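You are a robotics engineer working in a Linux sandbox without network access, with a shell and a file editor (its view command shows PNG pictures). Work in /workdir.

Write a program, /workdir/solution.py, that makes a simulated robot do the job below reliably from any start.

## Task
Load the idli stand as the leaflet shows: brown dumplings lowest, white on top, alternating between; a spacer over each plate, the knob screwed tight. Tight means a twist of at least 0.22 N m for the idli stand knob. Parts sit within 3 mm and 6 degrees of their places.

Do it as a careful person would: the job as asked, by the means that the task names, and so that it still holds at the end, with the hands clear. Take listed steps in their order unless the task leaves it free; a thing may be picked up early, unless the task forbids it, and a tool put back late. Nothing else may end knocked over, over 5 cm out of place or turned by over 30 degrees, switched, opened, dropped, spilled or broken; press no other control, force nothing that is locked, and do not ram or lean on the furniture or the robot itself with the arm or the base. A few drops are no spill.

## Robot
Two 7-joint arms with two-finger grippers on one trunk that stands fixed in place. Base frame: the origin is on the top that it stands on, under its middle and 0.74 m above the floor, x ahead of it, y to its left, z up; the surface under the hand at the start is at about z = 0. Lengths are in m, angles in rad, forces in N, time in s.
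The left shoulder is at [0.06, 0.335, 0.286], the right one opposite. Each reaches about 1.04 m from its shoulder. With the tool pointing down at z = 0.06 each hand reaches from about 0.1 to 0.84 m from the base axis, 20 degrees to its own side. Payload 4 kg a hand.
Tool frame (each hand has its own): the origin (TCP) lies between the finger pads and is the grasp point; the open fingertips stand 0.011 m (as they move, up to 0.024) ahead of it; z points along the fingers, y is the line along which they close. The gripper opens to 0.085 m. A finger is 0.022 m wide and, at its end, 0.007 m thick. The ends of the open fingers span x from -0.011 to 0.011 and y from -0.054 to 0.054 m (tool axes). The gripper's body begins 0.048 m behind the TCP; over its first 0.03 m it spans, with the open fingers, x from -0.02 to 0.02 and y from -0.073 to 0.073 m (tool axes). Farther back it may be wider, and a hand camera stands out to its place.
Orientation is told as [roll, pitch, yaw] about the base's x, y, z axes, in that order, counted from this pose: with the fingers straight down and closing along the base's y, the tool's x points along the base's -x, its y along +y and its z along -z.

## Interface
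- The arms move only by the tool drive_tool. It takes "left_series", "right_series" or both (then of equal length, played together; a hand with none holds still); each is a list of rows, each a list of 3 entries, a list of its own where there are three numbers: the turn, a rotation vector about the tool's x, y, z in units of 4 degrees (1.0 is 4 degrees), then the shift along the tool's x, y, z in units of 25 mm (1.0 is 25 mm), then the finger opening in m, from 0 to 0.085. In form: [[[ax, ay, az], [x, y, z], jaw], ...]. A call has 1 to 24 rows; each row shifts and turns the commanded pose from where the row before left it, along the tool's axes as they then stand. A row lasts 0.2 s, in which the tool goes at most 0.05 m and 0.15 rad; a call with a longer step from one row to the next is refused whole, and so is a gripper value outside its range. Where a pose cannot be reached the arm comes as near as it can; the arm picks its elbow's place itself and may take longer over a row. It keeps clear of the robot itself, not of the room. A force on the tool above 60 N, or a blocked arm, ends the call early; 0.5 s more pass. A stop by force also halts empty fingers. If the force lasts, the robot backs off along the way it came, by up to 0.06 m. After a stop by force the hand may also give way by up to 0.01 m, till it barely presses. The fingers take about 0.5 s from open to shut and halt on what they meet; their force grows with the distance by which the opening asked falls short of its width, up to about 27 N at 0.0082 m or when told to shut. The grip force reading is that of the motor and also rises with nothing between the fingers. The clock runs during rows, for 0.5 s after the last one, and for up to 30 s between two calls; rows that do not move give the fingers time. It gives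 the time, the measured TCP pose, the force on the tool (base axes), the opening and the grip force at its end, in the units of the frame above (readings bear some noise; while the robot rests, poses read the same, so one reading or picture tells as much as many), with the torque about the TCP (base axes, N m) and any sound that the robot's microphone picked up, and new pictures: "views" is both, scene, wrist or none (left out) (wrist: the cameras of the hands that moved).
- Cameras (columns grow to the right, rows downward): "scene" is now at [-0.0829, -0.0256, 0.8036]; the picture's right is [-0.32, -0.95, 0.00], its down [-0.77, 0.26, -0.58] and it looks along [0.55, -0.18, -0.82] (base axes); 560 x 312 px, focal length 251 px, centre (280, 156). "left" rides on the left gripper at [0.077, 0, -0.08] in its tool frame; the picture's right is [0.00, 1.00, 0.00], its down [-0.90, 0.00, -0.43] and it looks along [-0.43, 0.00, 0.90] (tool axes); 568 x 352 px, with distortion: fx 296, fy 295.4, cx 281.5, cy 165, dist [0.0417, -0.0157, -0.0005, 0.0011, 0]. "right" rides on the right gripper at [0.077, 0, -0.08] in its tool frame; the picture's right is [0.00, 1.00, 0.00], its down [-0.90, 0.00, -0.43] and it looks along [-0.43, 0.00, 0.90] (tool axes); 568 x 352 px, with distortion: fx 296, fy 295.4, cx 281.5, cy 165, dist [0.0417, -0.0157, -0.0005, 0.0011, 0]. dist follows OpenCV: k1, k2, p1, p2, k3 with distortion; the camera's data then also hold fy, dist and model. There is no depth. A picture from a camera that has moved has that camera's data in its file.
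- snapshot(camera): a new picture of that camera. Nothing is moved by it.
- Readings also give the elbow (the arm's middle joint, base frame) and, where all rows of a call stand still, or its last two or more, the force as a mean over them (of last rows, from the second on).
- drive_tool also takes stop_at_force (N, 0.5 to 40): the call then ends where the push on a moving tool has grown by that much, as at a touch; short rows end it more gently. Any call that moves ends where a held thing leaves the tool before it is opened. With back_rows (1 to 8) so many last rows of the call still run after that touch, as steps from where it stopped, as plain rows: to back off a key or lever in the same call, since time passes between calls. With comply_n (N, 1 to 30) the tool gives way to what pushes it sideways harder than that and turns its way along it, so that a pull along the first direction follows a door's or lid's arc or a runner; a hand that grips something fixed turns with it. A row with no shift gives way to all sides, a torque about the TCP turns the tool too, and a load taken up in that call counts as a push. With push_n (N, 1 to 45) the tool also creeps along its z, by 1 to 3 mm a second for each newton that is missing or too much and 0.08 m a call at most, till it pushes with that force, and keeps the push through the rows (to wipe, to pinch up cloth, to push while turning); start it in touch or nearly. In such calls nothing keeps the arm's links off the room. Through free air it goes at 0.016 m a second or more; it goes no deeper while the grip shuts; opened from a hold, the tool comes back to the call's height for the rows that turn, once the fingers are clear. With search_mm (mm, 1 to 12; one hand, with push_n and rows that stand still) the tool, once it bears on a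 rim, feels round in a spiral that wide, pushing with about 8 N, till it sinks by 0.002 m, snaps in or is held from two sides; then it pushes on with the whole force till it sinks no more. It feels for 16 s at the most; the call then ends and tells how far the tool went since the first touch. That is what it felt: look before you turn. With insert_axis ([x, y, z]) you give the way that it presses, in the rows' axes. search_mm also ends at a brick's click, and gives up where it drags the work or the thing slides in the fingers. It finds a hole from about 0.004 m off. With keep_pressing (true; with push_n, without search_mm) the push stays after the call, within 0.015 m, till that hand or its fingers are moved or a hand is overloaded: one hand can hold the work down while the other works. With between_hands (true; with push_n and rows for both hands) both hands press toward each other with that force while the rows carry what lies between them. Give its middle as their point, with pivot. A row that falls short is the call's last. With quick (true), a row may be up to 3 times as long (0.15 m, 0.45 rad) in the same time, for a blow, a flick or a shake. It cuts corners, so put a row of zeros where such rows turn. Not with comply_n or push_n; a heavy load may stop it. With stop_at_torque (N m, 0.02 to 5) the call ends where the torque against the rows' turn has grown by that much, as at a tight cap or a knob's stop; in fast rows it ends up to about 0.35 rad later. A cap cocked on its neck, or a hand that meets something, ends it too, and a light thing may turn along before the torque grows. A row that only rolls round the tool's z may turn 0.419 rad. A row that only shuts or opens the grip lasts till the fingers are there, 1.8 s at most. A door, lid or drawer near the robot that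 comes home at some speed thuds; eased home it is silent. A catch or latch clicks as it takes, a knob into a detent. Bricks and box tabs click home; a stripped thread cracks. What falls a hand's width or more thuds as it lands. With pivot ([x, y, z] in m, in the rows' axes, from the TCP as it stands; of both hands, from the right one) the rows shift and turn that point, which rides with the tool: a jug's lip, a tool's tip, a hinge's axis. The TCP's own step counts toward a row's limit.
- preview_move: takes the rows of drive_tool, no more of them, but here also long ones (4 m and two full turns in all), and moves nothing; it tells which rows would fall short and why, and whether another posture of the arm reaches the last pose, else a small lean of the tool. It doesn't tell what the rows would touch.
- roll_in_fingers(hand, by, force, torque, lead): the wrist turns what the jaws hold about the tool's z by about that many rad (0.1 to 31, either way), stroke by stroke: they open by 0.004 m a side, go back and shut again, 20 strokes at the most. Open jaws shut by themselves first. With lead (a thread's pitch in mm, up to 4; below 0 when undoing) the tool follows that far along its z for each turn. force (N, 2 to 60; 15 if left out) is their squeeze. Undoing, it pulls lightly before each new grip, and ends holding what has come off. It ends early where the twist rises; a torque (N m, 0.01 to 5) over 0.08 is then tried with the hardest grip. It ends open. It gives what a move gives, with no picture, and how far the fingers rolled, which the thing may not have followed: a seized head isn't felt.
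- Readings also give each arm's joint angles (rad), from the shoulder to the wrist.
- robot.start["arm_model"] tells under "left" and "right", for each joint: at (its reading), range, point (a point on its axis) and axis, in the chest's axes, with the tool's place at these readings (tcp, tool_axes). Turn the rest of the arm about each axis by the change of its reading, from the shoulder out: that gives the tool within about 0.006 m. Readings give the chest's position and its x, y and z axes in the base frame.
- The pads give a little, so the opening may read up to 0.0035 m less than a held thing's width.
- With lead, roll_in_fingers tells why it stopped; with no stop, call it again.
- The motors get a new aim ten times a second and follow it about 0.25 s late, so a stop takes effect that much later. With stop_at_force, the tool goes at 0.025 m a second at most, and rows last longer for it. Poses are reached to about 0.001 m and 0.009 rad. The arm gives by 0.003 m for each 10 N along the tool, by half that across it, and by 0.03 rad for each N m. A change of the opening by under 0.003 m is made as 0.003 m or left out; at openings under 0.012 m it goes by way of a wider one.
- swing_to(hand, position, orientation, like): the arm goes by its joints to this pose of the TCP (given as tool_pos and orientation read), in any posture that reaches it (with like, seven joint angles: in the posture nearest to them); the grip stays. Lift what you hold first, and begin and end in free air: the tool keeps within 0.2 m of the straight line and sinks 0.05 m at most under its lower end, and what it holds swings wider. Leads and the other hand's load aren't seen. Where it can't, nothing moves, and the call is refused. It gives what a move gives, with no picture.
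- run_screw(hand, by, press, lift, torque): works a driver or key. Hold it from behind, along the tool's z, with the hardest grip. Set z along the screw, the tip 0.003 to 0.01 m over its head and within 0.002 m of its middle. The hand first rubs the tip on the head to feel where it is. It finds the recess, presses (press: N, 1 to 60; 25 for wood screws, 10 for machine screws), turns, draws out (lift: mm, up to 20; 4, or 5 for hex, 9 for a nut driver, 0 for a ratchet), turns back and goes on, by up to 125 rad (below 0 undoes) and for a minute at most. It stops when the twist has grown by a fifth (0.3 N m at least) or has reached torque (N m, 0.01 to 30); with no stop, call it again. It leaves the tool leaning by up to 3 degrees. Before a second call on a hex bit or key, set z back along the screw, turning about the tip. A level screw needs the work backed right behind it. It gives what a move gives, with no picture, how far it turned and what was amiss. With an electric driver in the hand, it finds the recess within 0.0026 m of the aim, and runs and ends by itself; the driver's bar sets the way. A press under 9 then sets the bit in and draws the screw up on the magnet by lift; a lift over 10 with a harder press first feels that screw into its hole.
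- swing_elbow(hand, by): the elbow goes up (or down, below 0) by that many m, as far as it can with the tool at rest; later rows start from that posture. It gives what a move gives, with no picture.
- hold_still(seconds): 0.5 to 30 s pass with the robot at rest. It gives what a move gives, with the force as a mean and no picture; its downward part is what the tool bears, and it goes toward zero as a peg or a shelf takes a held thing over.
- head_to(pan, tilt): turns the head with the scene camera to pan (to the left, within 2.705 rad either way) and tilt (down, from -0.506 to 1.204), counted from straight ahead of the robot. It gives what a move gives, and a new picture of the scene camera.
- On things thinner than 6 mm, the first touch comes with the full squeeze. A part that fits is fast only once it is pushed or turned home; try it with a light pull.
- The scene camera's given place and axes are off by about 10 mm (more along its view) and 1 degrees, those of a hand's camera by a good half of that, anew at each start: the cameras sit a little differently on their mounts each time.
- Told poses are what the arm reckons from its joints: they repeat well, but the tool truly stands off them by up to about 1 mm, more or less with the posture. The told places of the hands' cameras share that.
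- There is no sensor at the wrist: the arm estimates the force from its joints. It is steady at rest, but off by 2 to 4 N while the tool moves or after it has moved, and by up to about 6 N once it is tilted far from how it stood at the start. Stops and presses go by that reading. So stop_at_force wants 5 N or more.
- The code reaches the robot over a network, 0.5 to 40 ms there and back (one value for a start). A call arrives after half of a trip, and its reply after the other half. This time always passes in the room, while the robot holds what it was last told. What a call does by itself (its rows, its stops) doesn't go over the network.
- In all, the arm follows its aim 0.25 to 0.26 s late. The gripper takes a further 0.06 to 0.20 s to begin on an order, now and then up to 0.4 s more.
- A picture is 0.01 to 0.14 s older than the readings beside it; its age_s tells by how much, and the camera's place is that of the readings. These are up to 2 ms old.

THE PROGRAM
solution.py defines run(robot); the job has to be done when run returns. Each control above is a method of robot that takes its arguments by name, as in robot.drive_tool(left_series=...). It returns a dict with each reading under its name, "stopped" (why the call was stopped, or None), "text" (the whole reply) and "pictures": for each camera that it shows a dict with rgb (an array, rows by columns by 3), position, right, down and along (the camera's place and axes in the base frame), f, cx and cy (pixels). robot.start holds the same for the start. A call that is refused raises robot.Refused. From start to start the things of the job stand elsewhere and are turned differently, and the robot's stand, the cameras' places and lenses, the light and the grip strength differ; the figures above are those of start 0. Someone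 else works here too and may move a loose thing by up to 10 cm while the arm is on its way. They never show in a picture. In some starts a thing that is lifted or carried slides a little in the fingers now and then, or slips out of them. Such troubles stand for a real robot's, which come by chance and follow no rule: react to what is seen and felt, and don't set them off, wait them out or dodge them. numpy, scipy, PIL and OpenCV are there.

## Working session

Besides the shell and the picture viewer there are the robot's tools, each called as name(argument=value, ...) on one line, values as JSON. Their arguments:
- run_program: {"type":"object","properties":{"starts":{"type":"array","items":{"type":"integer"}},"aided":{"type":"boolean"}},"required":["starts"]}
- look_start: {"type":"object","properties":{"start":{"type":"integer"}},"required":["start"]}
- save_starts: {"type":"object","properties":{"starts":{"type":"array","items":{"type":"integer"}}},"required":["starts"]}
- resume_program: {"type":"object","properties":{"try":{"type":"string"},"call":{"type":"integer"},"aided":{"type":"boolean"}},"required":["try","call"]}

Start 0 reads:
t: 0.0
left_tool_pos: [0.4405, 0.1308, 0.2663]
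left_orientation: [0.0, 0.0, 0.0]
left_ft_force: [0.0, 0.0, 0.0]
left_wrist_torque: [0.0, 0.0, 0.0]
left_width: 0.0853
left_grasp_force: 0.0
left_joint angles: [0.065, 0.389, -0.592, 1.581, 0.225, 1.241, 2.447]
left_elbow: [0.216, 0.326, 0.6771]
right_tool_pos: [0.5469, -0.4056, 0.249]
right_orientation: [0.002, -0.002, 0.0]
right_ft_force: [0.0, 0.0, 0.0]
right_wrist_torque: [0.0, 0.0, 0.0]
right_width: 0.0853
right_grasp_force: 0.1
right_joint angles: [0.38, 0.592, 0.92, 1.438, -0.475, 1.342, -2.58]
right_elbow: [0.2852, -0.248, 0.632]
chest position: [-0.0001, -0.0, 0.2858]
chest axes: [[1.0, 0.0, 0.0], [0.0, 1.0, 0.0], [0.0, 0.0, 1.0]]
head pan, tilt: [-0.321, 0.953]
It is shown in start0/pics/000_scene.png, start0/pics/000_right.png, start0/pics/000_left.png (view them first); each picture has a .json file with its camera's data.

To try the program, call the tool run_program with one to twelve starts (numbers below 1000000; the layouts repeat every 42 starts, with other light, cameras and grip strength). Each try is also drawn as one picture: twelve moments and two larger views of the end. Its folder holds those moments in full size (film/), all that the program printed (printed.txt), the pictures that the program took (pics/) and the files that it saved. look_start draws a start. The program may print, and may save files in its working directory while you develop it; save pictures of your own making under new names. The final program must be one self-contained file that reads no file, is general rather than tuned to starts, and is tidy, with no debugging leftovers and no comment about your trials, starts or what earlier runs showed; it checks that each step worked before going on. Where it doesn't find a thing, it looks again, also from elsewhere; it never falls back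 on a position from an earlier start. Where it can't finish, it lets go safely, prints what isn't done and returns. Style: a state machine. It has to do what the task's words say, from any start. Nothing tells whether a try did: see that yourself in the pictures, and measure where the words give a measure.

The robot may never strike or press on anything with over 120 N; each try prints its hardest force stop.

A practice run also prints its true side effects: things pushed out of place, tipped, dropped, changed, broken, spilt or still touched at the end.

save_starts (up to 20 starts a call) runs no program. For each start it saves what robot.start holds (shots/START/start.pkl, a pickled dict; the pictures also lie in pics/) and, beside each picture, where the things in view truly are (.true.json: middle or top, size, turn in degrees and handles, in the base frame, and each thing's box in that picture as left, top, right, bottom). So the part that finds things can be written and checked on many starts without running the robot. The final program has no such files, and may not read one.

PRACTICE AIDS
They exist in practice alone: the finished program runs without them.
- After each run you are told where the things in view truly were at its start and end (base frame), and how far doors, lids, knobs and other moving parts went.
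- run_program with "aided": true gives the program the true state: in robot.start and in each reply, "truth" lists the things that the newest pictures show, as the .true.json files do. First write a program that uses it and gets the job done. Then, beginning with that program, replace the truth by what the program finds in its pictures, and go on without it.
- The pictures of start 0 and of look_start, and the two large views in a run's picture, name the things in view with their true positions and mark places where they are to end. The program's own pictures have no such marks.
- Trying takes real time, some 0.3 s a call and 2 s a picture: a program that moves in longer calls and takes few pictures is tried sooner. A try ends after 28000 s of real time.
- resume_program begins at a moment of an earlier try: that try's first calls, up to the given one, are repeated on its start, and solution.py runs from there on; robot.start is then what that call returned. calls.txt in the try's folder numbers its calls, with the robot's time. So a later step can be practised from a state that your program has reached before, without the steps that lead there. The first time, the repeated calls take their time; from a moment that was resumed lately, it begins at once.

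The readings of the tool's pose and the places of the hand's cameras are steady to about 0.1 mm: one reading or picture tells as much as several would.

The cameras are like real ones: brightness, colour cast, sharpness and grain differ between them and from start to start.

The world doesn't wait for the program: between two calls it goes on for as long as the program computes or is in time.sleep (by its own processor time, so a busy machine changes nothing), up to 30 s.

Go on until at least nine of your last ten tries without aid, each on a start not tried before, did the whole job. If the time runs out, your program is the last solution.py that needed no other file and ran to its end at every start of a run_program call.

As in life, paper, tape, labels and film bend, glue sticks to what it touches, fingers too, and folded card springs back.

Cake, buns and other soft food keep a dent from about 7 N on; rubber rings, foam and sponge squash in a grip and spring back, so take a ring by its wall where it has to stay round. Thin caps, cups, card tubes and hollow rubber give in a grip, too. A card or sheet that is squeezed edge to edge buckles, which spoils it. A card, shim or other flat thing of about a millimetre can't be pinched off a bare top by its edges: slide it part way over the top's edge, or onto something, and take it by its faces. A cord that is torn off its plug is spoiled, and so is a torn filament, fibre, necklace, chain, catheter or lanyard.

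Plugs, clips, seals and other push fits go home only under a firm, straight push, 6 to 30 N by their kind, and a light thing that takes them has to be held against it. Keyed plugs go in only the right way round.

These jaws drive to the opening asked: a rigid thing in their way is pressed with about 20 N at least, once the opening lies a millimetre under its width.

```bash
cd /workdir; ls -laR . | head -50; cat start0/pics/*.json; nproc; python3 -c "import numpy, scipy, cv2, PIL; print(numpy.__version__, scipy.__version__, cv2.__version__, PIL.__version__)"; python3 --version
```

```text
.:
total 16
drwxr-xr-x  4 agent agent 4096 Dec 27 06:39 .
drwxr-xr-x 22 root  root  4096 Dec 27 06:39 ..
drwxr-xr-x  2 agent agent 4096 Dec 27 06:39 pics
drwxr-xr-x  3 agent agent 4096 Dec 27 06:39 start0

./pics:
total 8
drwxr-xr-x 2 agent agent 4096 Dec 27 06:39 .
drwxr-xr-x 4 agent agent 4096 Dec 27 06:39 ..

./start0:
total 12
drwxr-xr-x 3 agent agent 4096 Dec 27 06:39 .
drwxr-xr-x 4 agent agent 4096 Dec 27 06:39 ..
drwxr-xr-x 2 agent agent 4096 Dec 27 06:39 pics

./start0/pics:
total 844
drwxr-xr-x 2 agent agent   4096 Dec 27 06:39 .
drwxr-xr-x 3 agent agent   4096 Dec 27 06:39 ..
-rw-r--r-- 1 agent agent    271 Jan  1  1970 000_left.json
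-rw-r--r-- 1 agent agent 282590 Jan  1  1970 000_left.png
-rw-r--r-- 1 agent agent    272 Jan  1  1970 000_right.json
-rw-r--r-- 1 agent agent 239796 Jan  1  1970 000_right.png
-rw-r--r-- 1 agent agent    200 Jan  1  1970 000_scene.json
-rw-r--r-- 1 agent agent 315554 Jan  1  1970 000_scene.png
{"position": [0.364, 0.1308, 0.3467], "right": [-0.0003, 1.0, 0.0004], "down": [0.903, 0.0001, 0.4297], "along": [0.4297, 0.0006, -0.903], "f": 296.0, "cx": 281.5, "cy": 165.0, "fy": 295.4, "dist": [0.0417, -0.0157, -0.0005, 0.0011, 0], "model": "radial", "age_s": 0.085}{"position": [0.4701, -0.4063, 0.3289], "right": [-0.0004, 1.0, 0.0009], "down": [0.9022, 0.0, 0.4313], "along": [0.4313, 0.0011, -0.9022], "f": 296.0, "cx": 281.5, "cy": 165.0, "fy": 295.4, "dist": [0.0417, -0.0157, -0.0005, 0.0011, 0], "model": "radial", "age_s": 0.092}{"position": [-0.0829, -0.0256, 0.8036], "right": [-0.3154, -0.949, 0.0], "down": [-0.7737, 0.2571, -0.5791], "along": [0.5495, -0.1826, -0.8153], "f": 251.4, "cx": 280.0, "cy": 156.0, "age_s": 0.085}2
2.3.5 1.16.1 4.12.0 12.3.0
Python 3.13.15
```

View /workdir/start0/pics/000_scene.png

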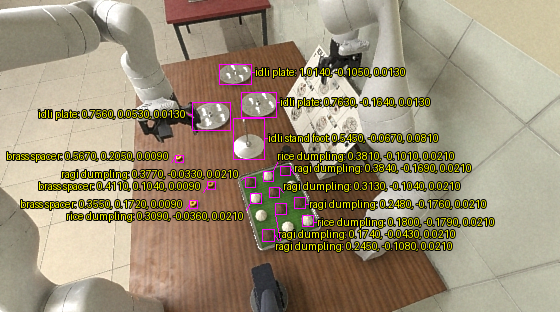

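View /workdir/start0/pics/000_right.png

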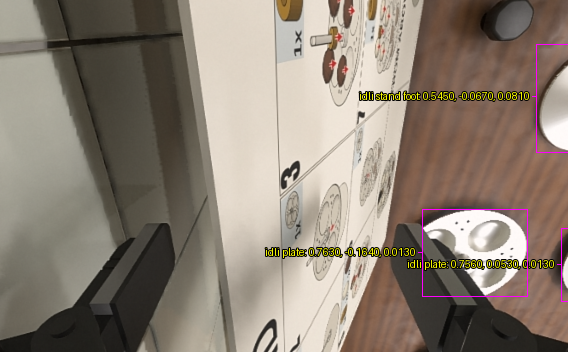

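View /workdir/start0/pics/000_left.png

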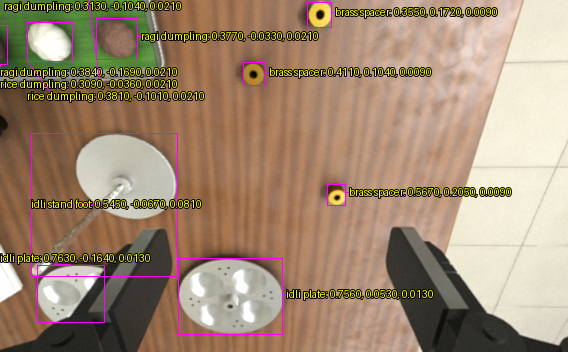

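save_starts(starts=[0,1,2,3,4,5,6,7,8,9,10,11,12,13,14,15,16,17,18,19])

```text
shots/0: start.pkl, pics/000_scene.true.json, pics/000_right.true.json, pics/000_left.true.json
shots/1: start.pkl, pics/000_scene.true.json, pics/000_right.true.json, pics/000_left.true.json
shots/2: start.pkl, pics/000_scene.true.json, pics/000_right.true.json, pics/000_left.true.json
shots/3: start.pkl, pics/000_scene.true.json, pics/000_right.true.json, pics/000_left.true.json
shots/4: start.pkl, pics/000_scene.true.json, pics/000_right.true.json, pics/000_left.true.json
shots/5: start.pkl, pics/000_scene.true.json, pics/000_right.true.json, pics/000_left.true.json
shots/6: start.pkl, pics/000_scene.true.json, pics/000_right.true.json, pics/000_left.true.json
shots/7: start.pkl, pics/000_scene.true.json, pics/000_right.true.json, pics/000_left.true.json
shots/8: start.pkl, pics/000_scene.true.json, pics/000_right.true.json, pics/000_left.true.json
shots/9: start.pkl, pics/000_scene.true.json, pics/000_right.true.json, pics/000_left.true.json
shots/10: start.pkl, pics/000_scene.true.json, pics/000_right.true.json, pics/000_left.true.json
shots/11: start.pkl, pics/000_scene.true.json, pics/000_right.true.json, pics/000_left.true.json
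shots/12: start.pkl, pics/000_scene.true.json, pics/000_right.true.json, pics/000_left.true.json
shots/13: start.pkl, pics/000_scene.true.json, pics/000_right.true.json, pics/000_left.true.json
shots/14: start.pkl, pics/000_scene.true.json, pics/000_right.true.json, pics/000_left.true.json
shots/15: start.pkl, pics/000_scene.true.json, pics/000_right.true.json, pics/000_left.true.json
shots/16: start.pkl, pics/000_scene.true.json, pics/000_right.true.json, pics/000_left.true.json
shots/17: start.pkl, pics/000_scene.true.json, pics/000_right.true.json, pics/000_left.true.json
shots/18: start.pkl, pics/000_scene.true.json, pics/000_right.true.json, pics/000_left.true.json
shots/19: start.pkl, pics/000_scene.true.json, pics/000_right.true.json, pics/000_left.true.json
```

look_start(start=1)

```text
t: 0.0
left_tool_pos: [0.487, 0.242, 0.2531]
left_orientation: [-0.002, 0.0, 0.003]
left_ft_force: [0.0, 0.0, 0.0]
left_wrist_torque: [0.0, 0.0, 0.0]
left_width: 0.0852
left_grasp_force: 0.0
left_joint angles: [-0.185, 0.408, -0.553, 1.592, 0.223, 1.204, 2.726]
left_elbow: [0.22, 0.3659, 0.6728]
right_tool_pos: [0.4428, -0.1235, 0.2782]
right_orientation: [0.0, 0.002, -0.002]
right_ft_force: [0.0, 0.0, 0.0]
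right_wrist_torque: [0.0, 0.0, 0.0]
right_width: 0.0852
right_grasp_force: 0.0
right_joint angles: [0.044, 0.405, -0.653, 1.534, 0.25, 1.29, 2.412]
right_elbow: [0.222, -0.33, 0.6739]
chest position: [0.0001, 0.0, 0.2858]
chest axes: [[1.0, 0.0, 0.0], [0.0, 1.0, 0.0], [0.0, 0.0, 1.0]]
head pan, tilt: [0.529, 1.059]
pictures: runs/002_start1/pics/000_scene.png, runs/002_start1/pics/000_right.png, runs/002_start1/pics/000_left.png
```

```bash
cd /workdir; ls -R shots/0 runs; cat shots/0/pics/000_scene.true.json; echo; cat shots/0/pics/000_right.true.json; echo; python3 -c "
import pickle
s=pickle.load(open('shots/0/start.pkl','rb'))
for k,v in s.items():
    if k=='pictures':
        for c,p in v.items(): print(c,{a:(b if a!='rgb' else (b.shape,b.dtype)) for a,b in p.items()})
    else: print(k,':',v)
"
```

```text
runs:
002_start1

runs/002_start1:
pics

runs/002_start1/pics:
000_left.json
000_left.png
000_right.json
000_right.png
000_scene.json
000_scene.png

shots/0:
pics
start.pkl

shots/0/pics:
000_left.json
000_left.png
000_left.true.json
000_right.json
000_right.png
000_right.true.json
000_scene.json
000_scene.png
000_scene.true.json
{"time_s": 0.0, "things": [{"name": "idli stand foot", "centre": [0.545, -0.067, 0.081], "size": [0.124, 0.124, 0.163], "yaw": 88.0, "tilt": 0, "foot_top_z": [0.0, 0.163], "box": [233, 118, 264, 159]}, {"name": "idli plate", "centre": [0.756, 0.053, 0.013], "size": [0.16, 0.16, 0.026], "yaw": -174.0, "tilt": 0, "foot_top_z": [0.0, 0.026], "box": [192, 102, 230, 130]}, {"name": "brass spacer", "centre": [0.355, 0.172, 0.009], "size": [0.022, 0.021, 0.018], "yaw": -137.0, "tilt": 0, "foot_top_z": [0.0, 0.018], "box": [189, 200, 197, 208]}, {"name": "ragi dumpling", "centre": [0.377, -0.033, 0.021], "size": [0.037, 0.037, 0.033], "yaw":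 -177.0, "tilt": 0, "foot_top_z": [0.004, 0.037], "box": [245, 177, 255, 187]}, {"name": "ragi dumpling", "centre": [0.313, -0.104, 0.021], "size": [0.037, 0.037, 0.033], "yaw": -140.0, "tilt": 0, "foot_top_z": [0.004, 0.037], "box": [269, 187, 279, 197]}, {"name": "ragi dumpling", "centre": [0.248, -0.176, 0.021], "size": [0.037, 0.037, 0.033], "yaw": -103.0, "tilt": 0, "foot_top_z": [0.004, 0.037], "box": [294, 197, 305, 208]}, {"name": "ragi dumpling", "centre": [0.174, -0.043, 0.021], "size": [0.037, 0.037, 0.033], "yaw": -66.0, "tilt": 0, "foot_top_z": [0.004, 0.037], "box": [262, 229, 274, 241]}, {"name": "idli plate", "centre": [0.763, -0.164, 0.013], "size": [0.16, 0.16, 0.026], "yaw": -167.0, "tilt": 0, "foot_top_z": [0.0, 0.026], "box": [241, 92, 276, 117]}, {"name": "brass spacer", "centre": [0.411, 0.104, 0.009], "size": [0.022, 0.021, 0.018], "yaw": 79.0, "tilt": 0, "foot_top_z": [0.0, 0.018], "box": [207, 181, 215, 189]}, {"name": "ragi dumpling", "centre": [0.384, -0.169, 0.021], "size": [0.037, 0.037, 0.033], "yaw": -29.0, "tilt": 0, "foot_top_z": [0.004, 0.037], "box": [280, 166, 290, 175]}, {"name": "rice dumpling", "centre": [0.309, -0.036, 0.021], "size": [0.037, 0.037, 0.033], "yaw": 8.0, "tilt": 0, "foot_top_z": [0.004, 0.037], "box": [250, 193, 261, 203]}, {"name": "ragi dumpling", "centre": [0.245, -0.108, 0.021], "size": [0.037, 0.037, 0.033], "yaw": 45.0, "tilt": 0, "foot_top_z": [0.004, 0.037], "box": [275, 203, 286, 214]}, {"name": "rice dumpling", "centre": [0.18, -0.179, 0.021], "size": [0.037, 0.037, 0.033], "yaw": 82.0, "tilt": 0, "foot_top_z": [0.004, 0.037], "box": [302, 215, 313, 226]}, {"name": "idli plate", "centre": [1.014, -0.105, 0.013], "size": [0.16, 0.16, 0.026], "yaw": 60.0, "tilt": 0, "foot_top_z": [0.0, 0.026], "box": [219, 64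, 251, 84]}, {"name": "brass spacer", "centre": [0.567, 0.205, 0.009], "size": [0.022, 0.021, 0.018], "yaw": -15.0, "tilt": 0, "foot_top_z": [0.0, 0.018], "box": [175, 155, 183, 162]}, {"name": "rice dumpling", "centre": [0.381, -0.101, 0.021], "size": [0.037, 0.037, 0.033], "yaw": 119.0, "tilt": 0, "foot_top_z": [0.004, 0.037], "box": [263, 171, 273, 181]}]}
{"time_s": 0.0, "things": [{"name": "idli stand foot", "centre": [0.545, -0.067, 0.081], "size": [0.124, 0.124, 0.163], "yaw": 88.0, "tilt": 0, "foot_top_z": [0.0, 0.163], "box": [536, 44, 593, 152]}, {"name": "idli plate", "centre": [0.756, 0.053, 0.013], "size": [0.16, 0.16, 0.026], "yaw": -174.0, "tilt": 0, "foot_top_z": [0.0, 0.026], "box": [561, 228, 593, 301]}, {"name": "brass spacer", "centre": [0.355, 0.172, 0.009], "size": [0.022, 0.021, 0.018], "yaw": -137.0, "tilt": 0, "foot_top_z": [0.0, 0.018]}, {"name": "ragi dumpling", "centre": [0.377, -0.033, 0.021], "size": [0.037, 0.037, 0.033], "yaw": -177.0, "tilt": 0, "foot_top_z": [0.004, 0.037]}, {"name": "ragi dumpling", "centre": [0.313, -0.104, 0.021], "size": [0.037, 0.037, 0.033], "yaw": -140.0, "tilt": 0, "foot_top_z": [0.004, 0.037]}, {"name": "ragi dumpling", "centre": [0.248, -0.176, 0.021], "size": [0.037, 0.037, 0.033], "yaw": -103.0, "tilt": 0, "foot_top_z": [0.004, 0.037]}, {"name": "ragi dumpling", "centre": [0.174, -0.043, 0.021], "size": [0.037, 0.037, 0.033], "yaw": -66.0, "tilt": 0, "foot_top_z": [0.004, 0.037]}, {"name": "idli plate", "centre": [0.763, -0.164, 0.013], "size": [0.16, 0.16, 0.026], "yaw": -167.0, "tilt": 0, "foot_top_z": [0.0, 0.026], "box": [422, 209, 527, 296]}, {"name": "brass spacer", "centre": [0.411, 0.104, 0.009], "size": [0.022, 0.021, 0.018], "yaw": 79.0, "tilt": 0, "foot_top_z": [0.0, 0.018]}, {"name": "ragi dumpling",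 "centre": [0.384, -0.169, 0.021], "size": [0.037, 0.037, 0.033], "yaw": -29.0, "tilt": 0, "foot_top_z": [0.004, 0.037]}, {"name": "rice dumpling", "centre": [0.309, -0.036, 0.021], "size": [0.037, 0.037, 0.033], "yaw": 8.0, "tilt": 0, "foot_top_z": [0.004, 0.037]}, {"name": "ragi dumpling", "centre": [0.245, -0.108, 0.021], "size": [0.037, 0.037, 0.033], "yaw": 45.0, "tilt": 0, "foot_top_z": [0.004, 0.037]}, {"name": "rice dumpling", "centre": [0.18, -0.179, 0.021], "size": [0.037, 0.037, 0.033], "yaw": 82.0, "tilt": 0, "foot_top_z": [0.004, 0.037]}, {"name": "idli plate", "centre": [1.014, -0.105, 0.013], "size": [0.16, 0.16, 0.026], "yaw": 60.0, "tilt": 0, "foot_top_z": [0.0, 0.026]}, {"name": "brass spacer", "centre": [0.567, 0.205, 0.009], "size": [0.022, 0.021, 0.018], "yaw": -15.0, "tilt": 0, "foot_top_z": [0.0, 0.018]}, {"name": "rice dumpling", "centre": [0.381, -0.101, 0.021], "size": [0.037, 0.037, 0.033], "yaw": 119.0, "tilt": 0, "foot_top_z": [0.004, 0.037]}]}
stopped : None
text : t: 0.0
left_tool_pos: [0.4405, 0.1308, 0.2663]
left_orientation: [0.0, 0.0, 0.0]
left_ft_force: [0.0, 0.0, 0.0]
left_wrist_torque: [0.0, 0.0, 0.0]
left_width: 0.0853
left_grasp_force: 0.0
left_joint angles: [0.065, 0.389, -0.592, 1.581, 0.225, 1.241, 2.447]
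left_elbow: [0.216, 0.326, 0.6771]
right_tool_pos: [0.5469, -0.4056, 0.249]
right_orientation: [0.002, -0.002, 0.0]
right_ft_force: [0.0, 0.0, 0.0]
right_wrist_torque: [0.0, 0.0, 0.0]
right_width: 0.0853
right_grasp_force: 0.1
right_joint angles: [0.38, 0.592, 0.92, 1.438, -0.475, 1.342, -2.58]
right_elbow: [0.2852, -0.248, 0.632]
chest position: [-0.0001, -0.0, 0.2858]
chest axes: [[1.0, 0.0, 0.0], [0.0, 1.0, 0.0], [0.0, 0.0, 1.0]]
head pan, tilt: [-0.321, 0.953]
t : 0.0
left_tool_pos : [0.4405, 0.1308, 0.2663]
left_orientation : [0.0, 0.0, 0.0]
left_ft_force : [0.0, 0.0, 0.0]
left_wrist_torque : [0.0, 0.0, 0.0]
left_width : 0.0853
left_grasp_force : 0.0
left_joint angles : [0.065, 0.389, -0.592, 1.581, 0.225, 1.241, 2.447]
left_elbow : [0.216, 0.326, 0.6771]
right_tool_pos : [0.5469, -0.4056, 0.249]
right_orientation : [0.002, -0.002, 0.0]
right_ft_force : [0.0, 0.0, 0.0]
right_wrist_torque : [0.0, 0.0, 0.0]
right_width : 0.0853
right_grasp_force : 0.1
right_joint angles : [0.38, 0.592, 0.92, 1.438, -0.475, 1.342, -2.58]
right_elbow : [0.2852, -0.248, 0.632]
chest position : [-0.0001, -0.0, 0.2858]
chest axes : [[1.0, 0.0, 0.0], [0.0, 1.0, 0.0], [0.0, 0.0, 1.0]]
head pan, tilt : [-0.321, 0.953]
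scene {'position': array([-0.0829, -0.0256,  0.8036]), 'right': array([-0.3154, -0.949 ,  0.    ]), 'down': array([-0.7737,  0.2571, -0.5791]), 'along': array([ 0.5495, -0.1826, -0.8153]), 'f': 251.4, 'cx': 280.0, 'cy': 156.0, 'age_s': 0.085, 'rgb': ((312, 560, 3), dtype('uint8'))}
right {'position': array([ 0.4701, -0.4063,  0.3289]), 'right': array([-4.e-04,  1.e+00,  9.e-04]), 'down': array([0.9022, 0.    , 0.4313]), 'along': array([ 0.4313,  0.0011, -0.9022]), 'f': 296.0, 'cx': 281.5, 'cy': 165.0, 'fy': 295.4, 'dist': array([ 0.0417, -0.0157, -0.0005,  0.0011,  0.    ]), 'model': 'radial', 'age_s': 0.092, 'rgb': ((352, 568, 3), dtype('uint8'))}
left {'position': array([0.364 , 0.1308, 0.3467]), 'right': array([-3.e-04,  1.e+00,  4.e-04]), 'down': array([9.030e-01, 1.000e-04, 4.297e-01]), 'along': array([ 4.297e-01,  6.000e-04, -9.030e-01]), 'f': 296.0, 'cx': 281.5, 'cy': 165.0, 'fy': 295.4, 'dist': array([ 0.0417, -0.0157, -0.0005,  0.0011,  0.    ]), 'model': 'radial', 'age_s': 0.085, 'rgb': ((352, 568, 3), dtype('uint8'))}
arm_model : {'left': {'at': [0.06458, 0.38851, -0.59114, 1.58214, 0.2248, 1.24075, 2.44695], 'range': [[-3.05433, 3.05433], [-2.19911, 2.19911], [-3.05433, 3.05433], [0.03491, 2.53073], [-3.05433, 3.05433], [-2.04204, 2.04204], [-3.05433, 3.05433]], 'point': [[0.06, 0.33, -0.1283], [0.0603, 0.3354, 0.0], [0.1403, 0.3366, 0.1947], [0.2162, 0.3264, 0.3908], [0.364, 0.1951, 0.3244], [0.4409, 0.1309, 0.29], [0.4406, 0.1308, 0.1226]], 'axis': [[0.0, 0.0, -1.0], [0.0644, 0.9979, 0.0], [0.3779, -0.0244, 0.9255], [0.5682, 0.7954, -0.2111], [0.7267, -0.6053, -0.3249], [0.64, 0.7684, -0.0003], [-0.0008, 0.0003, -1.0]], 'slides': [False, False, False, False, False, False, False], 'tcp': [0.4405, 0.1309, -0.0195], 'tool_axes': [[-1.0, -0.0002, 0.0008], [-0.0002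, 1.0, 0.0003], [-0.0008, 0.0003, -1.0]]}, 'right': {'at': [0.38135, 0.59167, 0.91926, 1.43867, -0.47403, 1.34286, -2.5796], 'range': [[-3.05433, 3.05433], [-2.19911, 2.19911], [-3.05433, 3.05433], [0.03491, 2.53073], [-3.05433, 3.05433], [-2.04204, 2.04204], [-3.05433, 3.05433]], 'point': [[0.06, -0.33, -0.1283], [0.062, -0.335, 0.0], [0.1733, -0.2972, 0.1747], [0.2846, -0.2484, 0.3465], [0.459, -0.3513, 0.2965], [0.5465, -0.4061, 0.2726], [0.5467, -0.4058, 0.1052]], 'axis': [[0.0, 0.0, 1.0], [-0.3721, 0.9282, 0.0], [-0.5177, -0.2076, -0.83], [0.3869, 0.8085, -0.4435], [-0.8247, 0.5185, 0.2259], [0.5325, 0.8464, 0.0014], [-0.0009, -0.0011, 1.0]], 'slides': [False, False, False, False, False, False, False], 'tcp': [0.5468, -0.4056, -0.0369], 'tool_axes': [[-1.0, -0.0003, -0.0009], [-0.0003, 1.0, 0.0011], [0.0009, 0.0011, -1.0]]}}
```

View /workdir/runs/002_start1/pics/000_scene.png

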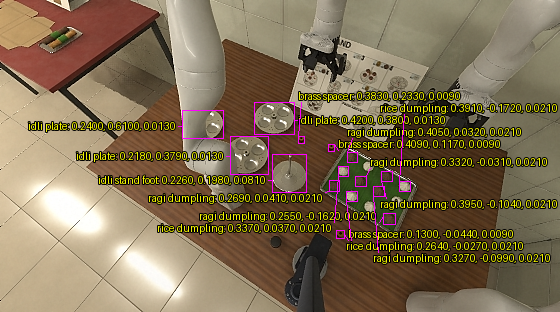

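```bash
cd /workdir; mkdir -p dev; cat > dev/mont.py <<'E'
import sys, cv2, numpy as np
def mont(paths, cols, out, scale=1.0, labels=None):
    ims=[]
    for i,p in enumerate(paths):
        im=cv2.imread(p) if isinstance(p,str) else p
        if scale!=1: im=cv2.resize(im,None,fx=scale,fy=scale,interpolation=cv2.INTER_CUBIC)
        im=im.copy()
        cv2.putText(im,str(labels[i] if labels else i),(4,16),cv2.FONT_HERSHEY_SIMPLEX,0.55,(0,255,255),2)
        ims.append(im)
    h=max(i.shape[0] for i in ims); w=max(i.shape[1] for i in ims)
    rows=(len(ims)+cols-1)//cols
    M=np.zeros((rows*h,cols*w,3),np.uint8)
    for k,im in enumerate(ims):
        M[k//cols*h:k//cols*h+im.shape[0],k%cols*w:k%cols*w+im.shape[1]]=im
    cv2.imwrite(out,M)
if __name__=='__main__':
    out,cols,scale=sys.argv[1],int(sys.argv[2]),float(sys.argv[3])
    ps=sys.argv[4:]
    mont(ps,cols,out,scale,[p.split('/')[1][:14]+' '+p.split('/')[-1][:-4] for p in ps])
E
python3 dev/mont.py dev/m1.png 3 1 shots/{0..11}/pics/000_scene.png
```

```text
(no output)
```

save_starts(starts=[20,21,22,23,24,25,26,27,28,29])

```text
shots/20: start.pkl, pics/000_scene.true.json, pics/000_right.true.json, pics/000_left.true.json
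shots/21: start.pkl, pics/000_scene.true.json, pics/000_right.true.json, pics/000_left.true.json
shots/22: start.pkl, pics/000_scene.true.json, pics/000_right.true.json, pics/000_left.true.json
shots/23: start.pkl, pics/000_scene.true.json, pics/000_right.true.json, pics/000_left.true.json
shots/24: start.pkl, pics/000_scene.true.json, pics/000_right.true.json, pics/000_left.true.json
shots/25: start.pkl, pics/000_scene.true.json, pics/000_right.true.json, pics/000_left.true.json
shots/26: start.pkl, pics/000_scene.true.json, pics/000_right.true.json, pics/000_left.true.json
shots/27: start.pkl, pics/000_scene.true.json, pics/000_right.true.json, pics/000_left.true.json
shots/28: start.pkl, pics/000_scene.true.json, pics/000_right.true.json, pics/000_left.true.json
shots/29: start.pkl, pics/000_scene.true.json, pics/000_right.true.json, pics/000_left.true.json
```

View /workdir/dev/m1.png

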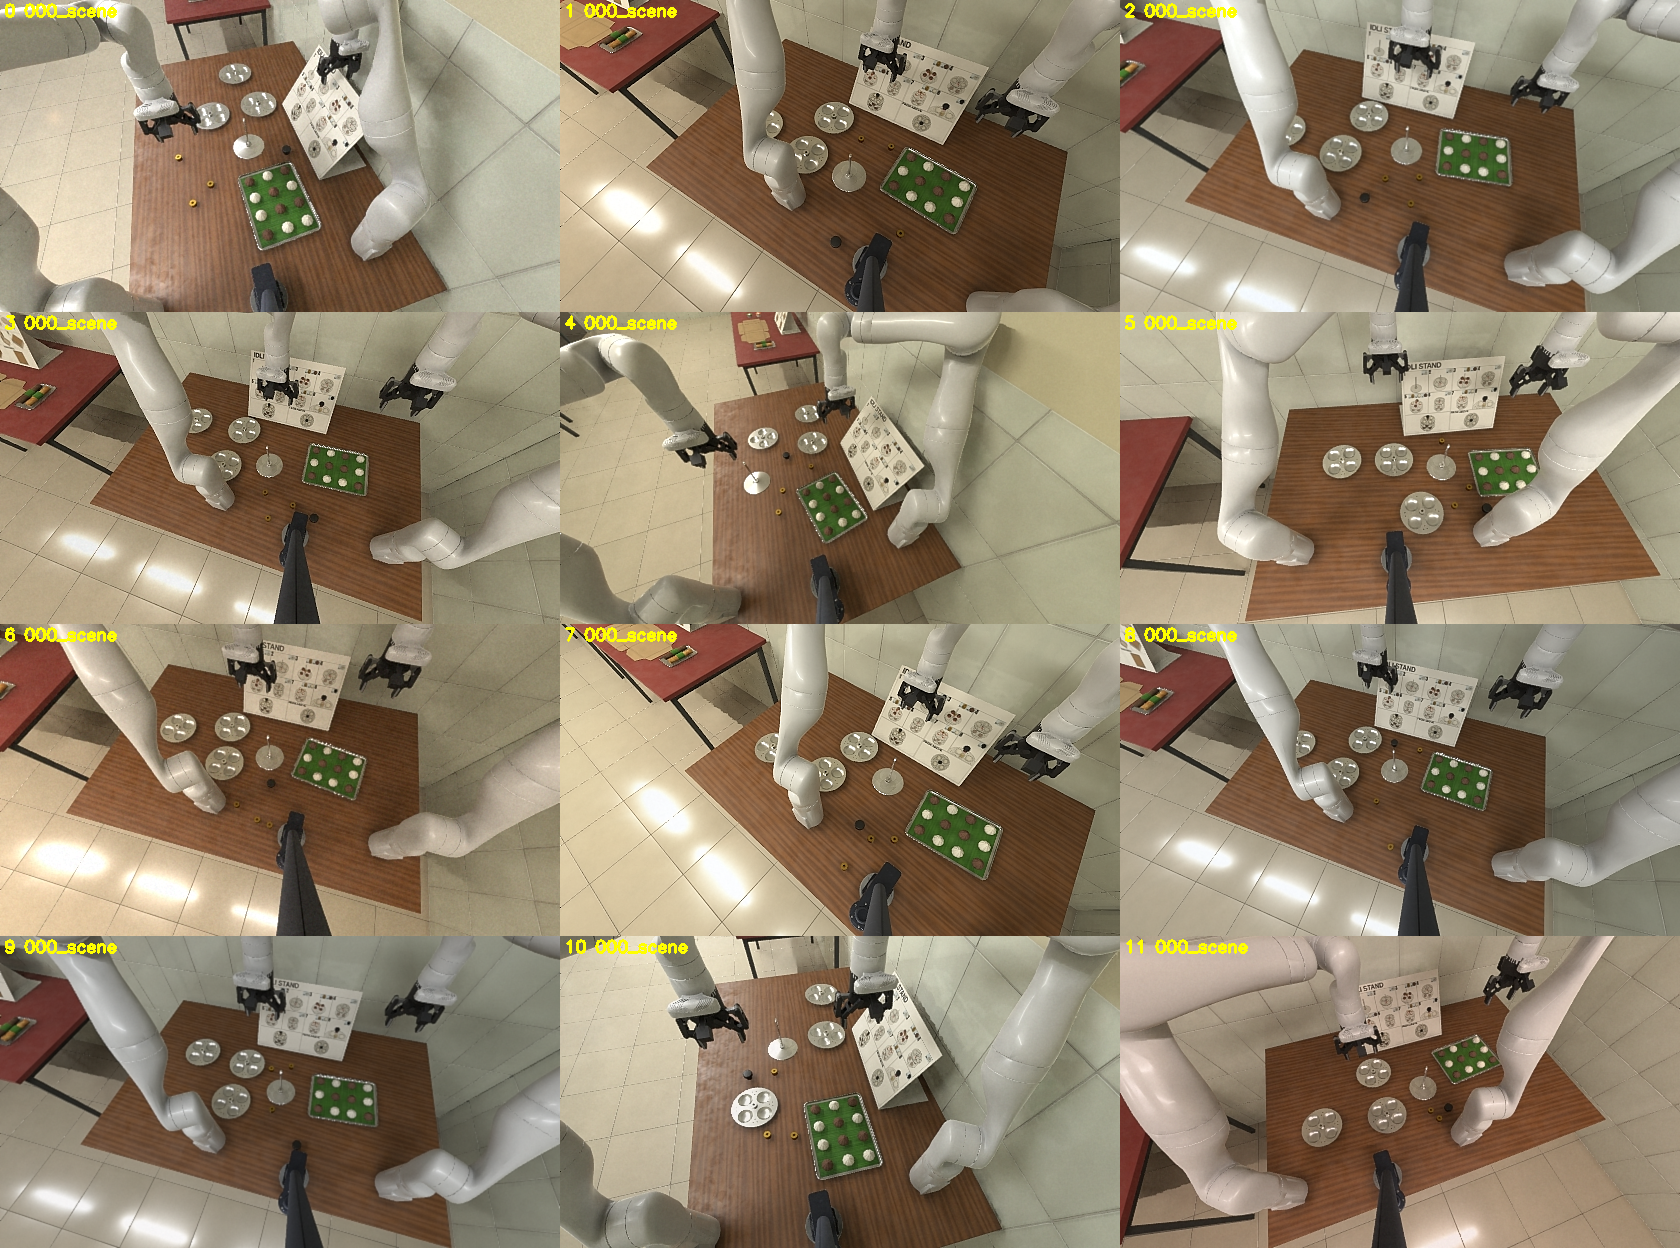

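```bash
cd /workdir; cat > dev/tab.py <<'E'
import json,glob,pickle,collections
for s in range(30):
    th={}
    for c in ('scene','left','right'):
        for t in json.load(open(f'shots/{s}/pics/000_{c}.true.json'))['things']:
            th[(t['name'],tuple(t['centre']))]=t
    d=collections.defaultdict(list)
    for (n,c),t in th.items(): d[n].append(c[:2])
    st=pickle.load(open(f'shots/{s}/start.pkl','rb'))
    print(s,'L',st['left_tool_pos'],'R',st['right_tool_pos'], 'chest', st['chest position'])
    for n in sorted(d):
        if 'dumpling' in n: 
            xs=[c[0] for c in d[n]]; ys=[c[1] for c in d[n]]
            print('    ',n,len(d[n]),(min(xs),max(xs)),(min(ys),max(ys)))
        else: print('    ',n,d[n], set(tuple(t['size']) for (m,c),t in th.items() if m==n))
E
python3 dev/tab.py; python3 dev/mont.py dev/m1.png 3 1 shots/{12..29}/pics/000_scene.png
```

```text
0 L [0.4405, 0.1308, 0.2663] R [0.5469, -0.4056, 0.249] chest [-0.0001, -0.0, 0.2858]
     brass spacer [(0.355, 0.172), (0.411, 0.104), (0.567, 0.205)] {(0.022, 0.021, 0.018)}
     idli plate [(0.756, 0.053), (0.763, -0.164), (1.014, -0.105)] {(0.16, 0.16, 0.026)}
     idli stand foot [(0.545, -0.067)] {(0.124, 0.124, 0.163)}
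     ragi dumpling 6 (0.174, 0.384) (-0.176, -0.033)
     rice dumpling 3 (0.18, 0.381) (-0.179, -0.036)
1 L [0.487, 0.242, 0.2531] R [0.4428, -0.1235, 0.2782] chest [0.0001, 0.0, 0.2858]
     brass spacer [(0.409, 0.117), (0.13, -0.044), (0.383, 0.233)] {(0.022, 0.021, 0.018)}
     idli plate [(0.218, 0.379), (0.42, 0.38), (0.24, 0.61)] {(0.16, 0.16, 0.026)}
     idli stand foot [(0.226, 0.198)] {(0.124, 0.124, 0.163)}
     ragi dumpling 6 (0.255, 0.405) (-0.162, 0.041)
     rice dumpling 3 (0.264, 0.391) (-0.172, 0.037)
2 L [0.4375, 0.1415, 0.3273] R [0.4945, -0.2258, 0.2444] chest [-0.0001, -0.0001, 0.2858]
     brass spacer [(0.214, 0.168), (0.257, 0.049), (0.15, 0.051)] {(0.022, 0.021, 0.018)}
     idli plate [(0.266, 0.371), (0.47, 0.33), (0.295, 0.633)] {(0.16, 0.16, 0.026)}
     idli stand foot [(0.357, 0.129)] {(0.124, 0.124, 0.163)}
     ragi dumpling 6 (0.333, 0.485) (-0.242, -0.022)
     rice dumpling 3 (0.342, 0.494) (-0.224, -0.031)
3 L [0.4166, 0.195, 0.2678] R [0.415, -0.1972, 0.3415] chest [0.0002, 0.0001, 0.2858]
     idli plate [(0.203, 0.394), (0.42, 0.38), (0.403, 0.641)] {(0.16, 0.16, 0.026)}
     idli stand foot [(0.271, 0.196)] {(0.124, 0.124, 0.163)}
     ragi dumpling 6 (0.271, 0.415) (-0.208, 0.004)
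     rice dumpling 6 (0.275, 0.419) (-0.204, 0.0)
4 L [0.4102, 0.2069, 0.3105] R [0.4964, -0.2206, 0.2837] chest [0.0, 0.0, 0.2856]
     brass spacer [(0.505, -0.085), (0.319, 0.109), (0.418, 0.073)] {(0.022, 0.021, 0.018)}
     idli plate [(0.787, 0.114), (0.66, -0.135), (0.902, -0.175)] {(0.16, 0.16, 0.026)}
     idli stand foot [(0.51, 0.181)] {(0.124, 0.124, 0.163)}
     ragi dumpling 6 (0.17, 0.396) (-0.186, -0.027)
     rice dumpling 3 (0.196, 0.383) (-0.199, -0.04)
5 L [0.5432, -0.0143, 0.2981] R [0.4196, -0.4544, 0.3176] chest [-0.0001, -0.0001, 0.2858]
     brass spacer [(0.169, -0.236), (0.47, -0.243), (0.238, -0.309)] {(0.022, 0.021, 0.018)}
     idli plate [(0.155, -0.108), (0.396, -0.022), (0.407, 0.198)] {(0.16, 0.16, 0.026)}
     idli stand foot [(0.345, -0.219)] {(0.124, 0.124, 0.163)}
     ragi dumpling 5 (0.234, 0.37) (-0.521, -0.381)
     rice dumpling 4 (0.232, 0.368) (-0.589, -0.383)
6 L [0.3961, 0.2337, 0.2972] R [0.436, -0.1449, 0.3345] chest [0.0, 0.0, 0.2858]
     brass spacer [(0.068, 0.236)] {(0.022, 0.021, 0.018)}
     idli plate [(0.231, 0.348), (0.42, 0.38), (0.35, 0.62)] {(0.16, 0.16, 0.026)}
     idli stand foot [(0.311, 0.17)] {(0.124, 0.124, 0.163)}
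     ragi dumpling 6 (0.247, 0.412) (-0.185, 0.017)
     rice dumpling 5 (0.257, 0.402) (-0.205, 0.006)
7 L [0.4961, 0.2201, 0.2478] R [0.4483, -0.1006, 0.2763] chest [0.0001, 0.0, 0.2857]
     brass spacer [(-0.005, 0.121), (0.124, 0.107), (0.173, 0.043)] {(0.022, 0.021, 0.018)}
     idli plate [(0.225, 0.401), (0.42, 0.38), (0.184, 0.666)] {(0.16, 0.16, 0.026)}
     idli stand foot [(0.357, 0.189)] {(0.124, 0.124, 0.163)}
     ragi dumpling 6 (0.256, 0.405) (-0.21, 0.007)
     rice dumpling 3 (0.263, 0.411) (-0.197, 0.0)
8 L [0.4943, 0.3075, 0.2716] R [0.4377, -0.1416, 0.348] chest [-0.0001, 0.0, 0.2858]
     brass spacer [(0.446, 0.106)] {(0.022, 0.021, 0.018)}
     idli plate [(0.214, 0.41), (0.421, 0.38), (0.293, 0.678)] {(0.16, 0.16, 0.026)}
     idli stand foot [(0.308, 0.186)] {(0.124, 0.124, 0.163)}
     ragi dumpling 6 (0.281, 0.424) (-0.194, 0.01)
     rice dumpling 5 (0.283, 0.422) (-0.199, 0.008)
9 L [0.4088, 0.2094, 0.3419] R [0.4904, -0.2342, 0.322] chest [0.0001, 0.0002, 0.2858]
     brass spacer [(0.47, 0.113), (0.434, 0.198), (0.237, 0.142)] {(0.022, 0.021, 0.018)}
     idli plate [(0.233, 0.321), (0.437, 0.316), (0.451, 0.546)] {(0.16, 0.16, 0.026)}
     idli stand foot [(0.332, 0.128)] {(0.124, 0.124, 0.163)}
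     ragi dumpling 6 (0.286, 0.431) (-0.246, -0.033)
     rice dumpling 3 (0.291, 0.436) (-0.237, -0.038)
10 L [0.4316, 0.1575, 0.3417] R [0.4144, -0.1993, 0.3495] chest [-0.0, 0.0, 0.2857]
     brass spacer [(0.288, 0.043), (0.311, 0.131), (0.573, 0.081)] {(0.022, 0.021, 0.018)}
     idli plate [(0.432, 0.165), (0.728, -0.16), (1.006, -0.195)] {(0.16, 0.16, 0.026)}
     idli stand foot [(0.695, 0.035)] {(0.124, 0.124, 0.163)}
     ragi dumpling 6 (0.165, 0.369) (-0.18, -0.044)
     rice dumpling 3 (0.164, 0.368) (-0.18, -0.044)
11 L [0.3747, -0.0352, 0.2572] R [0.4078, -0.5633, 0.3147] chest [0.0, 0.0001, 0.2858]
     brass spacer [(0.146, -0.266)] {(0.022, 0.021, 0.018)}
     idli plate [(0.233, -0.067), (0.457, -0.068), (0.268, 0.2)] {(0.16, 0.16, 0.026)}
     idli stand foot [(0.309, -0.259)] {(0.124, 0.124, 0.163)}
     ragi dumpling 6 (0.318, 0.467) (-0.631, -0.414)
     rice dumpling 5 (0.325, 0.474) (-0.617, -0.421)
12 L [0.4509, -0.0891, 0.2863] R [0.4162, -0.5164, 0.2788] chest [-0.0, 0.0, 0.2859]
     brass spacer [(0.422, -0.282), (0.513, -0.334), (0.172, -0.216)] {(0.022, 0.021, 0.018)}
     idli plate [(0.248, -0.038), (0.48, -0.027), (0.346, 0.199)] {(0.16, 0.16, 0.026)}
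     idli stand foot [(0.315, -0.267)] {(0.124, 0.124, 0.163)}
     ragi dumpling 6 (0.266, 0.44) (-0.655, -0.418)
     rice dumpling 3 (0.289, 0.462) (-0.611, -0.44)
13 L [0.4201, 0.188, 0.2557] R [0.4969, -0.2214, 0.2875] chest [-0.0002, -0.0002, 0.2859]
     brass spacer [(0.427, 0.079), (0.454, 0.129), (0.208, 0.197)] {(0.022, 0.021, 0.018)}
     idli plate [(0.217, 0.34), (0.432, 0.346), (0.393, 0.602)] {(0.16, 0.16, 0.026)}
     idli stand foot [(0.328, 0.146)] {(0.124, 0.124, 0.163)}
     ragi dumpling 6 (0.291, 0.43) (-0.239, -0.033)
     rice dumpling 3 (0.292, 0.431) (-0.237, -0.034)
14 L [0.5357, 0.449, 0.2827] R [0.3626, -0.0973, 0.3409] chest [0.0, -0.0003, 0.2858]
     brass spacer [(0.247, 0.234), (0.159, 0.193), (0.064, 0.096)] {(0.022, 0.021, 0.018)}
     idli plate [(0.235, 0.427), (0.457, 0.416), (0.251, 0.68)] {(0.16, 0.16, 0.026)}
     idli stand foot [(0.353, 0.234)] {(0.124, 0.124, 0.163)}
     ragi dumpling 6 (0.26, 0.451) (-0.107, 0.088)
     rice dumpling 3 (0.301, 0.39) (-0.148, 0.067)
15 L [0.4199, 0.1874, 0.2723] R [0.4942, -0.2275, 0.2966] chest [-0.0, 0.0001, 0.2858]
     brass spacer [(0.134, -0.04), (0.199, 0.064), (0.105, 0.21)] {(0.022, 0.021, 0.018)}
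     idli plate [(0.285, 0.325), (0.47, 0.33), (0.298, 0.589)] {(0.16, 0.16, 0.026)}
     idli stand foot [(0.351, 0.132)] {(0.124, 0.124, 0.163)}
     ragi dumpling 6 (0.315, 0.453) (-0.257, -0.051)
     rice dumpling 3 (0.316, 0.454) (-0.255, -0.052)
16 L [0.4449, 0.1161, 0.3117] R [0.5325, -0.3408, 0.2804] chest [-0.0, -0.0001, 0.2858]
     brass spacer [(0.463, 0.127), (0.455, 0.059), (0.166, 0.084)] {(0.022, 0.021, 0.018)}
     idli plate [(0.721, 0.084), (0.73, -0.17), (0.97, -0.098)] {(0.16, 0.16, 0.026)}
     idli stand foot [(0.537, -0.035)] {(0.124, 0.124, 0.163)}
     ragi dumpling 6 (0.146, 0.366) (-0.178, -0.027)
     rice dumpling 3 (0.163, 0.357) (-0.187, -0.035)
17 L [0.3767, -0.0032, 0.2651] R [0.4187, -0.5738, 0.312] chest [0.0001, -0.0002, 0.2859]
     brass spacer [(0.532, -0.161), (0.483, -0.209), (0.464, -0.15)] {(0.022, 0.021, 0.018)}
     idli plate [(0.163, -0.03), (0.448, 0.031), (0.462, 0.267)] {(0.16, 0.16, 0.026)}
     idli stand foot [(0.357, -0.162)] {(0.124, 0.124, 0.163)}
     ragi dumpling 6 (0.28, 0.444) (-0.567, -0.337)
     rice dumpling 3 (0.296, 0.46) (-0.535, -0.353)
18 L [0.4336, 0.1537, 0.2767] R [0.4901, -0.2362, 0.3176] chest [-0.0001, -0.0001, 0.2859]
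     brass spacer [(0.186, 0.126), (0.447, 0.072), (0.102, -0.145)] {(0.022, 0.021, 0.018)}
     idli plate [(0.258, 0.359), (0.474, 0.353), (0.261, 0.627)] {(0.16, 0.16, 0.026)}
     idli stand foot [(0.333, 0.131)] {(0.124, 0.124, 0.163)}
     ragi dumpling 6 (0.265, 0.411) (-0.249, -0.036)
     rice dumpling 3 (0.27, 0.415) (-0.239, -0.041)
19 L [0.4814, 0.2527, 0.3053] R [0.4464, -0.1107, 0.297] chest [-0.0001, -0.0002, 0.2858]
     brass spacer [(0.103, 0.093), (0.445, 0.133)] {(0.022, 0.021, 0.018)}
     idli plate [(0.221, 0.4), (0.431, 0.379), (0.356, 0.658)] {(0.16, 0.16, 0.026)}
     idli stand foot [(0.267, 0.178)] {(0.124, 0.124, 0.163)}
     ragi dumpling 6 (0.243, 0.39) (-0.213, 0.002)
     rice dumpling 4 (0.249, 0.395) (-0.202, -0.004)
20 L [0.4922, 0.2311, 0.2574] R [0.4282, -0.1694, 0.2548] chest [-0.0, -0.0, 0.2859]
     brass spacer [(0.37, 0.025), (0.143, 0.166)] {(0.022, 0.021, 0.018)}
     idli plate [(0.431, 0.321), (0.554, 0.175), (0.662, 0.404)] {(0.16, 0.16, 0.026)}
     idli stand foot [(0.326, 0.129)] {(0.124, 0.124, 0.163)}
     ragi dumpling 6 (0.076, 0.304) (-0.174, 0.015)
     rice dumpling 4 (0.154, 0.265) (-0.23, -0.023)
21 L [0.5041, 0.205, 0.2756] R [0.4421, -0.1264, 0.2761] chest [-0.0, 0.0, 0.286]
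     brass spacer [(0.233, 0.526), (0.313, 0.218), (0.307, 0.165)] {(0.022, 0.021, 0.018)}
     idli plate [(0.239, 0.352), (0.449, 0.331), (0.442, 0.602)] {(0.16, 0.16, 0.026)}
     idli stand foot [(0.427, 0.143)] {(0.124, 0.124, 0.163)}
     ragi dumpling 6 (0.301, 0.447) (-0.202, 0.012)
     rice dumpling 3 (0.306, 0.453) (-0.191, 0.007)
22 L [0.4384, 0.1372, 0.3294] R [0.504, -0.2027, 0.2515] chest [0.0, 0.0, 0.2858]
     brass spacer [(0.515, -0.029), (0.593, 0.126), (0.219, 0.102)] {(0.022, 0.021, 0.018)}
     idli plate [(0.745, 0.066), (0.684, -0.146), (1.002, -0.066)] {(0.16, 0.16, 0.026)}
     idli stand foot [(0.441, 0.159)] {(0.124, 0.124, 0.163)}
     ragi dumpling 6 (0.204, 0.424) (-0.18, -0.028)
     rice dumpling 3 (0.221, 0.415) (-0.189, -0.036)
23 L [0.3642, 0.093, 0.3345] R [0.3632, -0.2824, 0.3418] chest [-0.0002, -0.0001, 0.2857]
     brass spacer [(0.565, 0.108), (0.43, 0.212), (0.605, -0.188)] {(0.022, 0.021, 0.018)}
     idli plate [(0.711, 0.143), (0.752, -0.1), (0.982, -0.09)] {(0.16, 0.16, 0.026)}
     idli stand foot [(0.548, -0.04)] {(0.124, 0.124, 0.163)}
     ragi dumpling 6 (0.15, 0.366) (-0.194, -0.046)
     rice dumpling 3 (0.163, 0.36) (-0.2, -0.052)
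24 L [0.4808, 0.3258, 0.3183] R [0.4457, -0.113, 0.2528] chest [0.0, 0.0001, 0.2858]
     brass spacer [(0.129, 0.202), (0.258, 0.221), (0.186, 0.262)] {(0.022, 0.021, 0.018)}
     idli plate [(0.235, 0.444), (0.47, 0.43), (0.439, 0.657)] {(0.16, 0.16, 0.026)}
     idli stand foot [(0.4, 0.243)] {(0.124, 0.124, 0.163)}
     ragi dumpling 6 (0.308, 0.492) (-0.109, 0.088)
     rice dumpling 3 (0.343, 0.44) (-0.145, 0.07)
25 L [0.4984, 0.2159, 0.2561] R [0.423, -0.1796, 0.3099] chest [-0.0, 0.0, 0.2858]
     brass spacer [(0.279, 0.221), (0.236, 0.131)] {(0.022, 0.021, 0.018)}
     idli plate [(0.253, 0.351), (0.47, 0.33), (0.398, 0.608)] {(0.16, 0.16, 0.026)}
     idli stand foot [(0.358, 0.119)] {(0.124, 0.124, 0.163)}
     ragi dumpling 6 (0.297, 0.44) (-0.24, -0.029)
     rice dumpling 4 (0.3, 0.443) (-0.233, -0.033)
26 L [0.4469, 0.1105, 0.2659] R [0.4001, -0.2269, 0.3465] chest [0.0001, -0.0, 0.2857]
     brass spacer [(0.563, 0.089), (0.436, 0.211), (0.365, 0.135)] {(0.022, 0.021, 0.018)}
     idli plate [(0.699, 0.05), (0.745, -0.153), (0.999, -0.059)] {(0.16, 0.16, 0.026)}
     idli stand foot [(0.538, -0.128)] {(0.124, 0.124, 0.163)}
     ragi dumpling 6 (0.157, 0.36) (-0.181, -0.021)
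     rice dumpling 3 (0.141, 0.352) (-0.156, -0.038)
27 L [0.4196, 0.1888, 0.3338] R [0.4329, -0.1554, 0.3152] chest [0.0, 0.0001, 0.2859]
     brass spacer [(0.427, -0.22), (0.503, 0.129), (0.501, 0.07)] {(0.022, 0.021, 0.018)}
     idli plate [(0.196, -0.101), (0.215, 0.116), (0.001, 0.159)] {(0.16, 0.16, 0.026)}
     idli stand foot [(0.413, -0.044)] {(0.124, 0.124, 0.163)}
     ragi dumpling 6 (0.576, 0.784) (-0.057, 0.084)
     rice dumpling 3 (0.578, 0.78) (-0.054, 0.086)
28 L [0.4589, 0.2915, 0.2499] R [0.4272, -0.1703, 0.3147] chest [-0.0, -0.0001, 0.2857]
     brass spacer [(0.085, 0.088), (0.173, 0.236), (0.217, 0.204)] {(0.022, 0.021, 0.018)}
     idli plate [(0.293, 0.384), (0.522, 0.23), (0.585, 0.53)] {(0.16, 0.16, 0.026)}
     idli stand foot [(0.335, 0.148)] {(0.124, 0.124, 0.163)}
     ragi dumpling 6 (0.07, 0.307) (-0.159, 0.033)
     rice dumpling 3 (0.161, 0.257) (-0.209, -0.012)
29 L [0.4477, 0.1065, 0.2691] R [0.3979, -0.232, 0.3125] chest [0.0001, 0.0, 0.2857]
     brass spacer [(0.557, -0.206), (0.599, 0.166)] {(0.022, 0.021, 0.018)}
     idli plate [(0.739, 0.045), (0.74, -0.174), (0.967, 0.027)] {(0.16, 0.16, 0.026)}
     idli stand foot [(0.539, -0.101)] {(0.124, 0.124, 0.163)}
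     ragi dumpling 6 (0.166, 0.384) (-0.155, -0.005)
     rice dumpling 4 (0.182, 0.377) (-0.163, -0.012)
```

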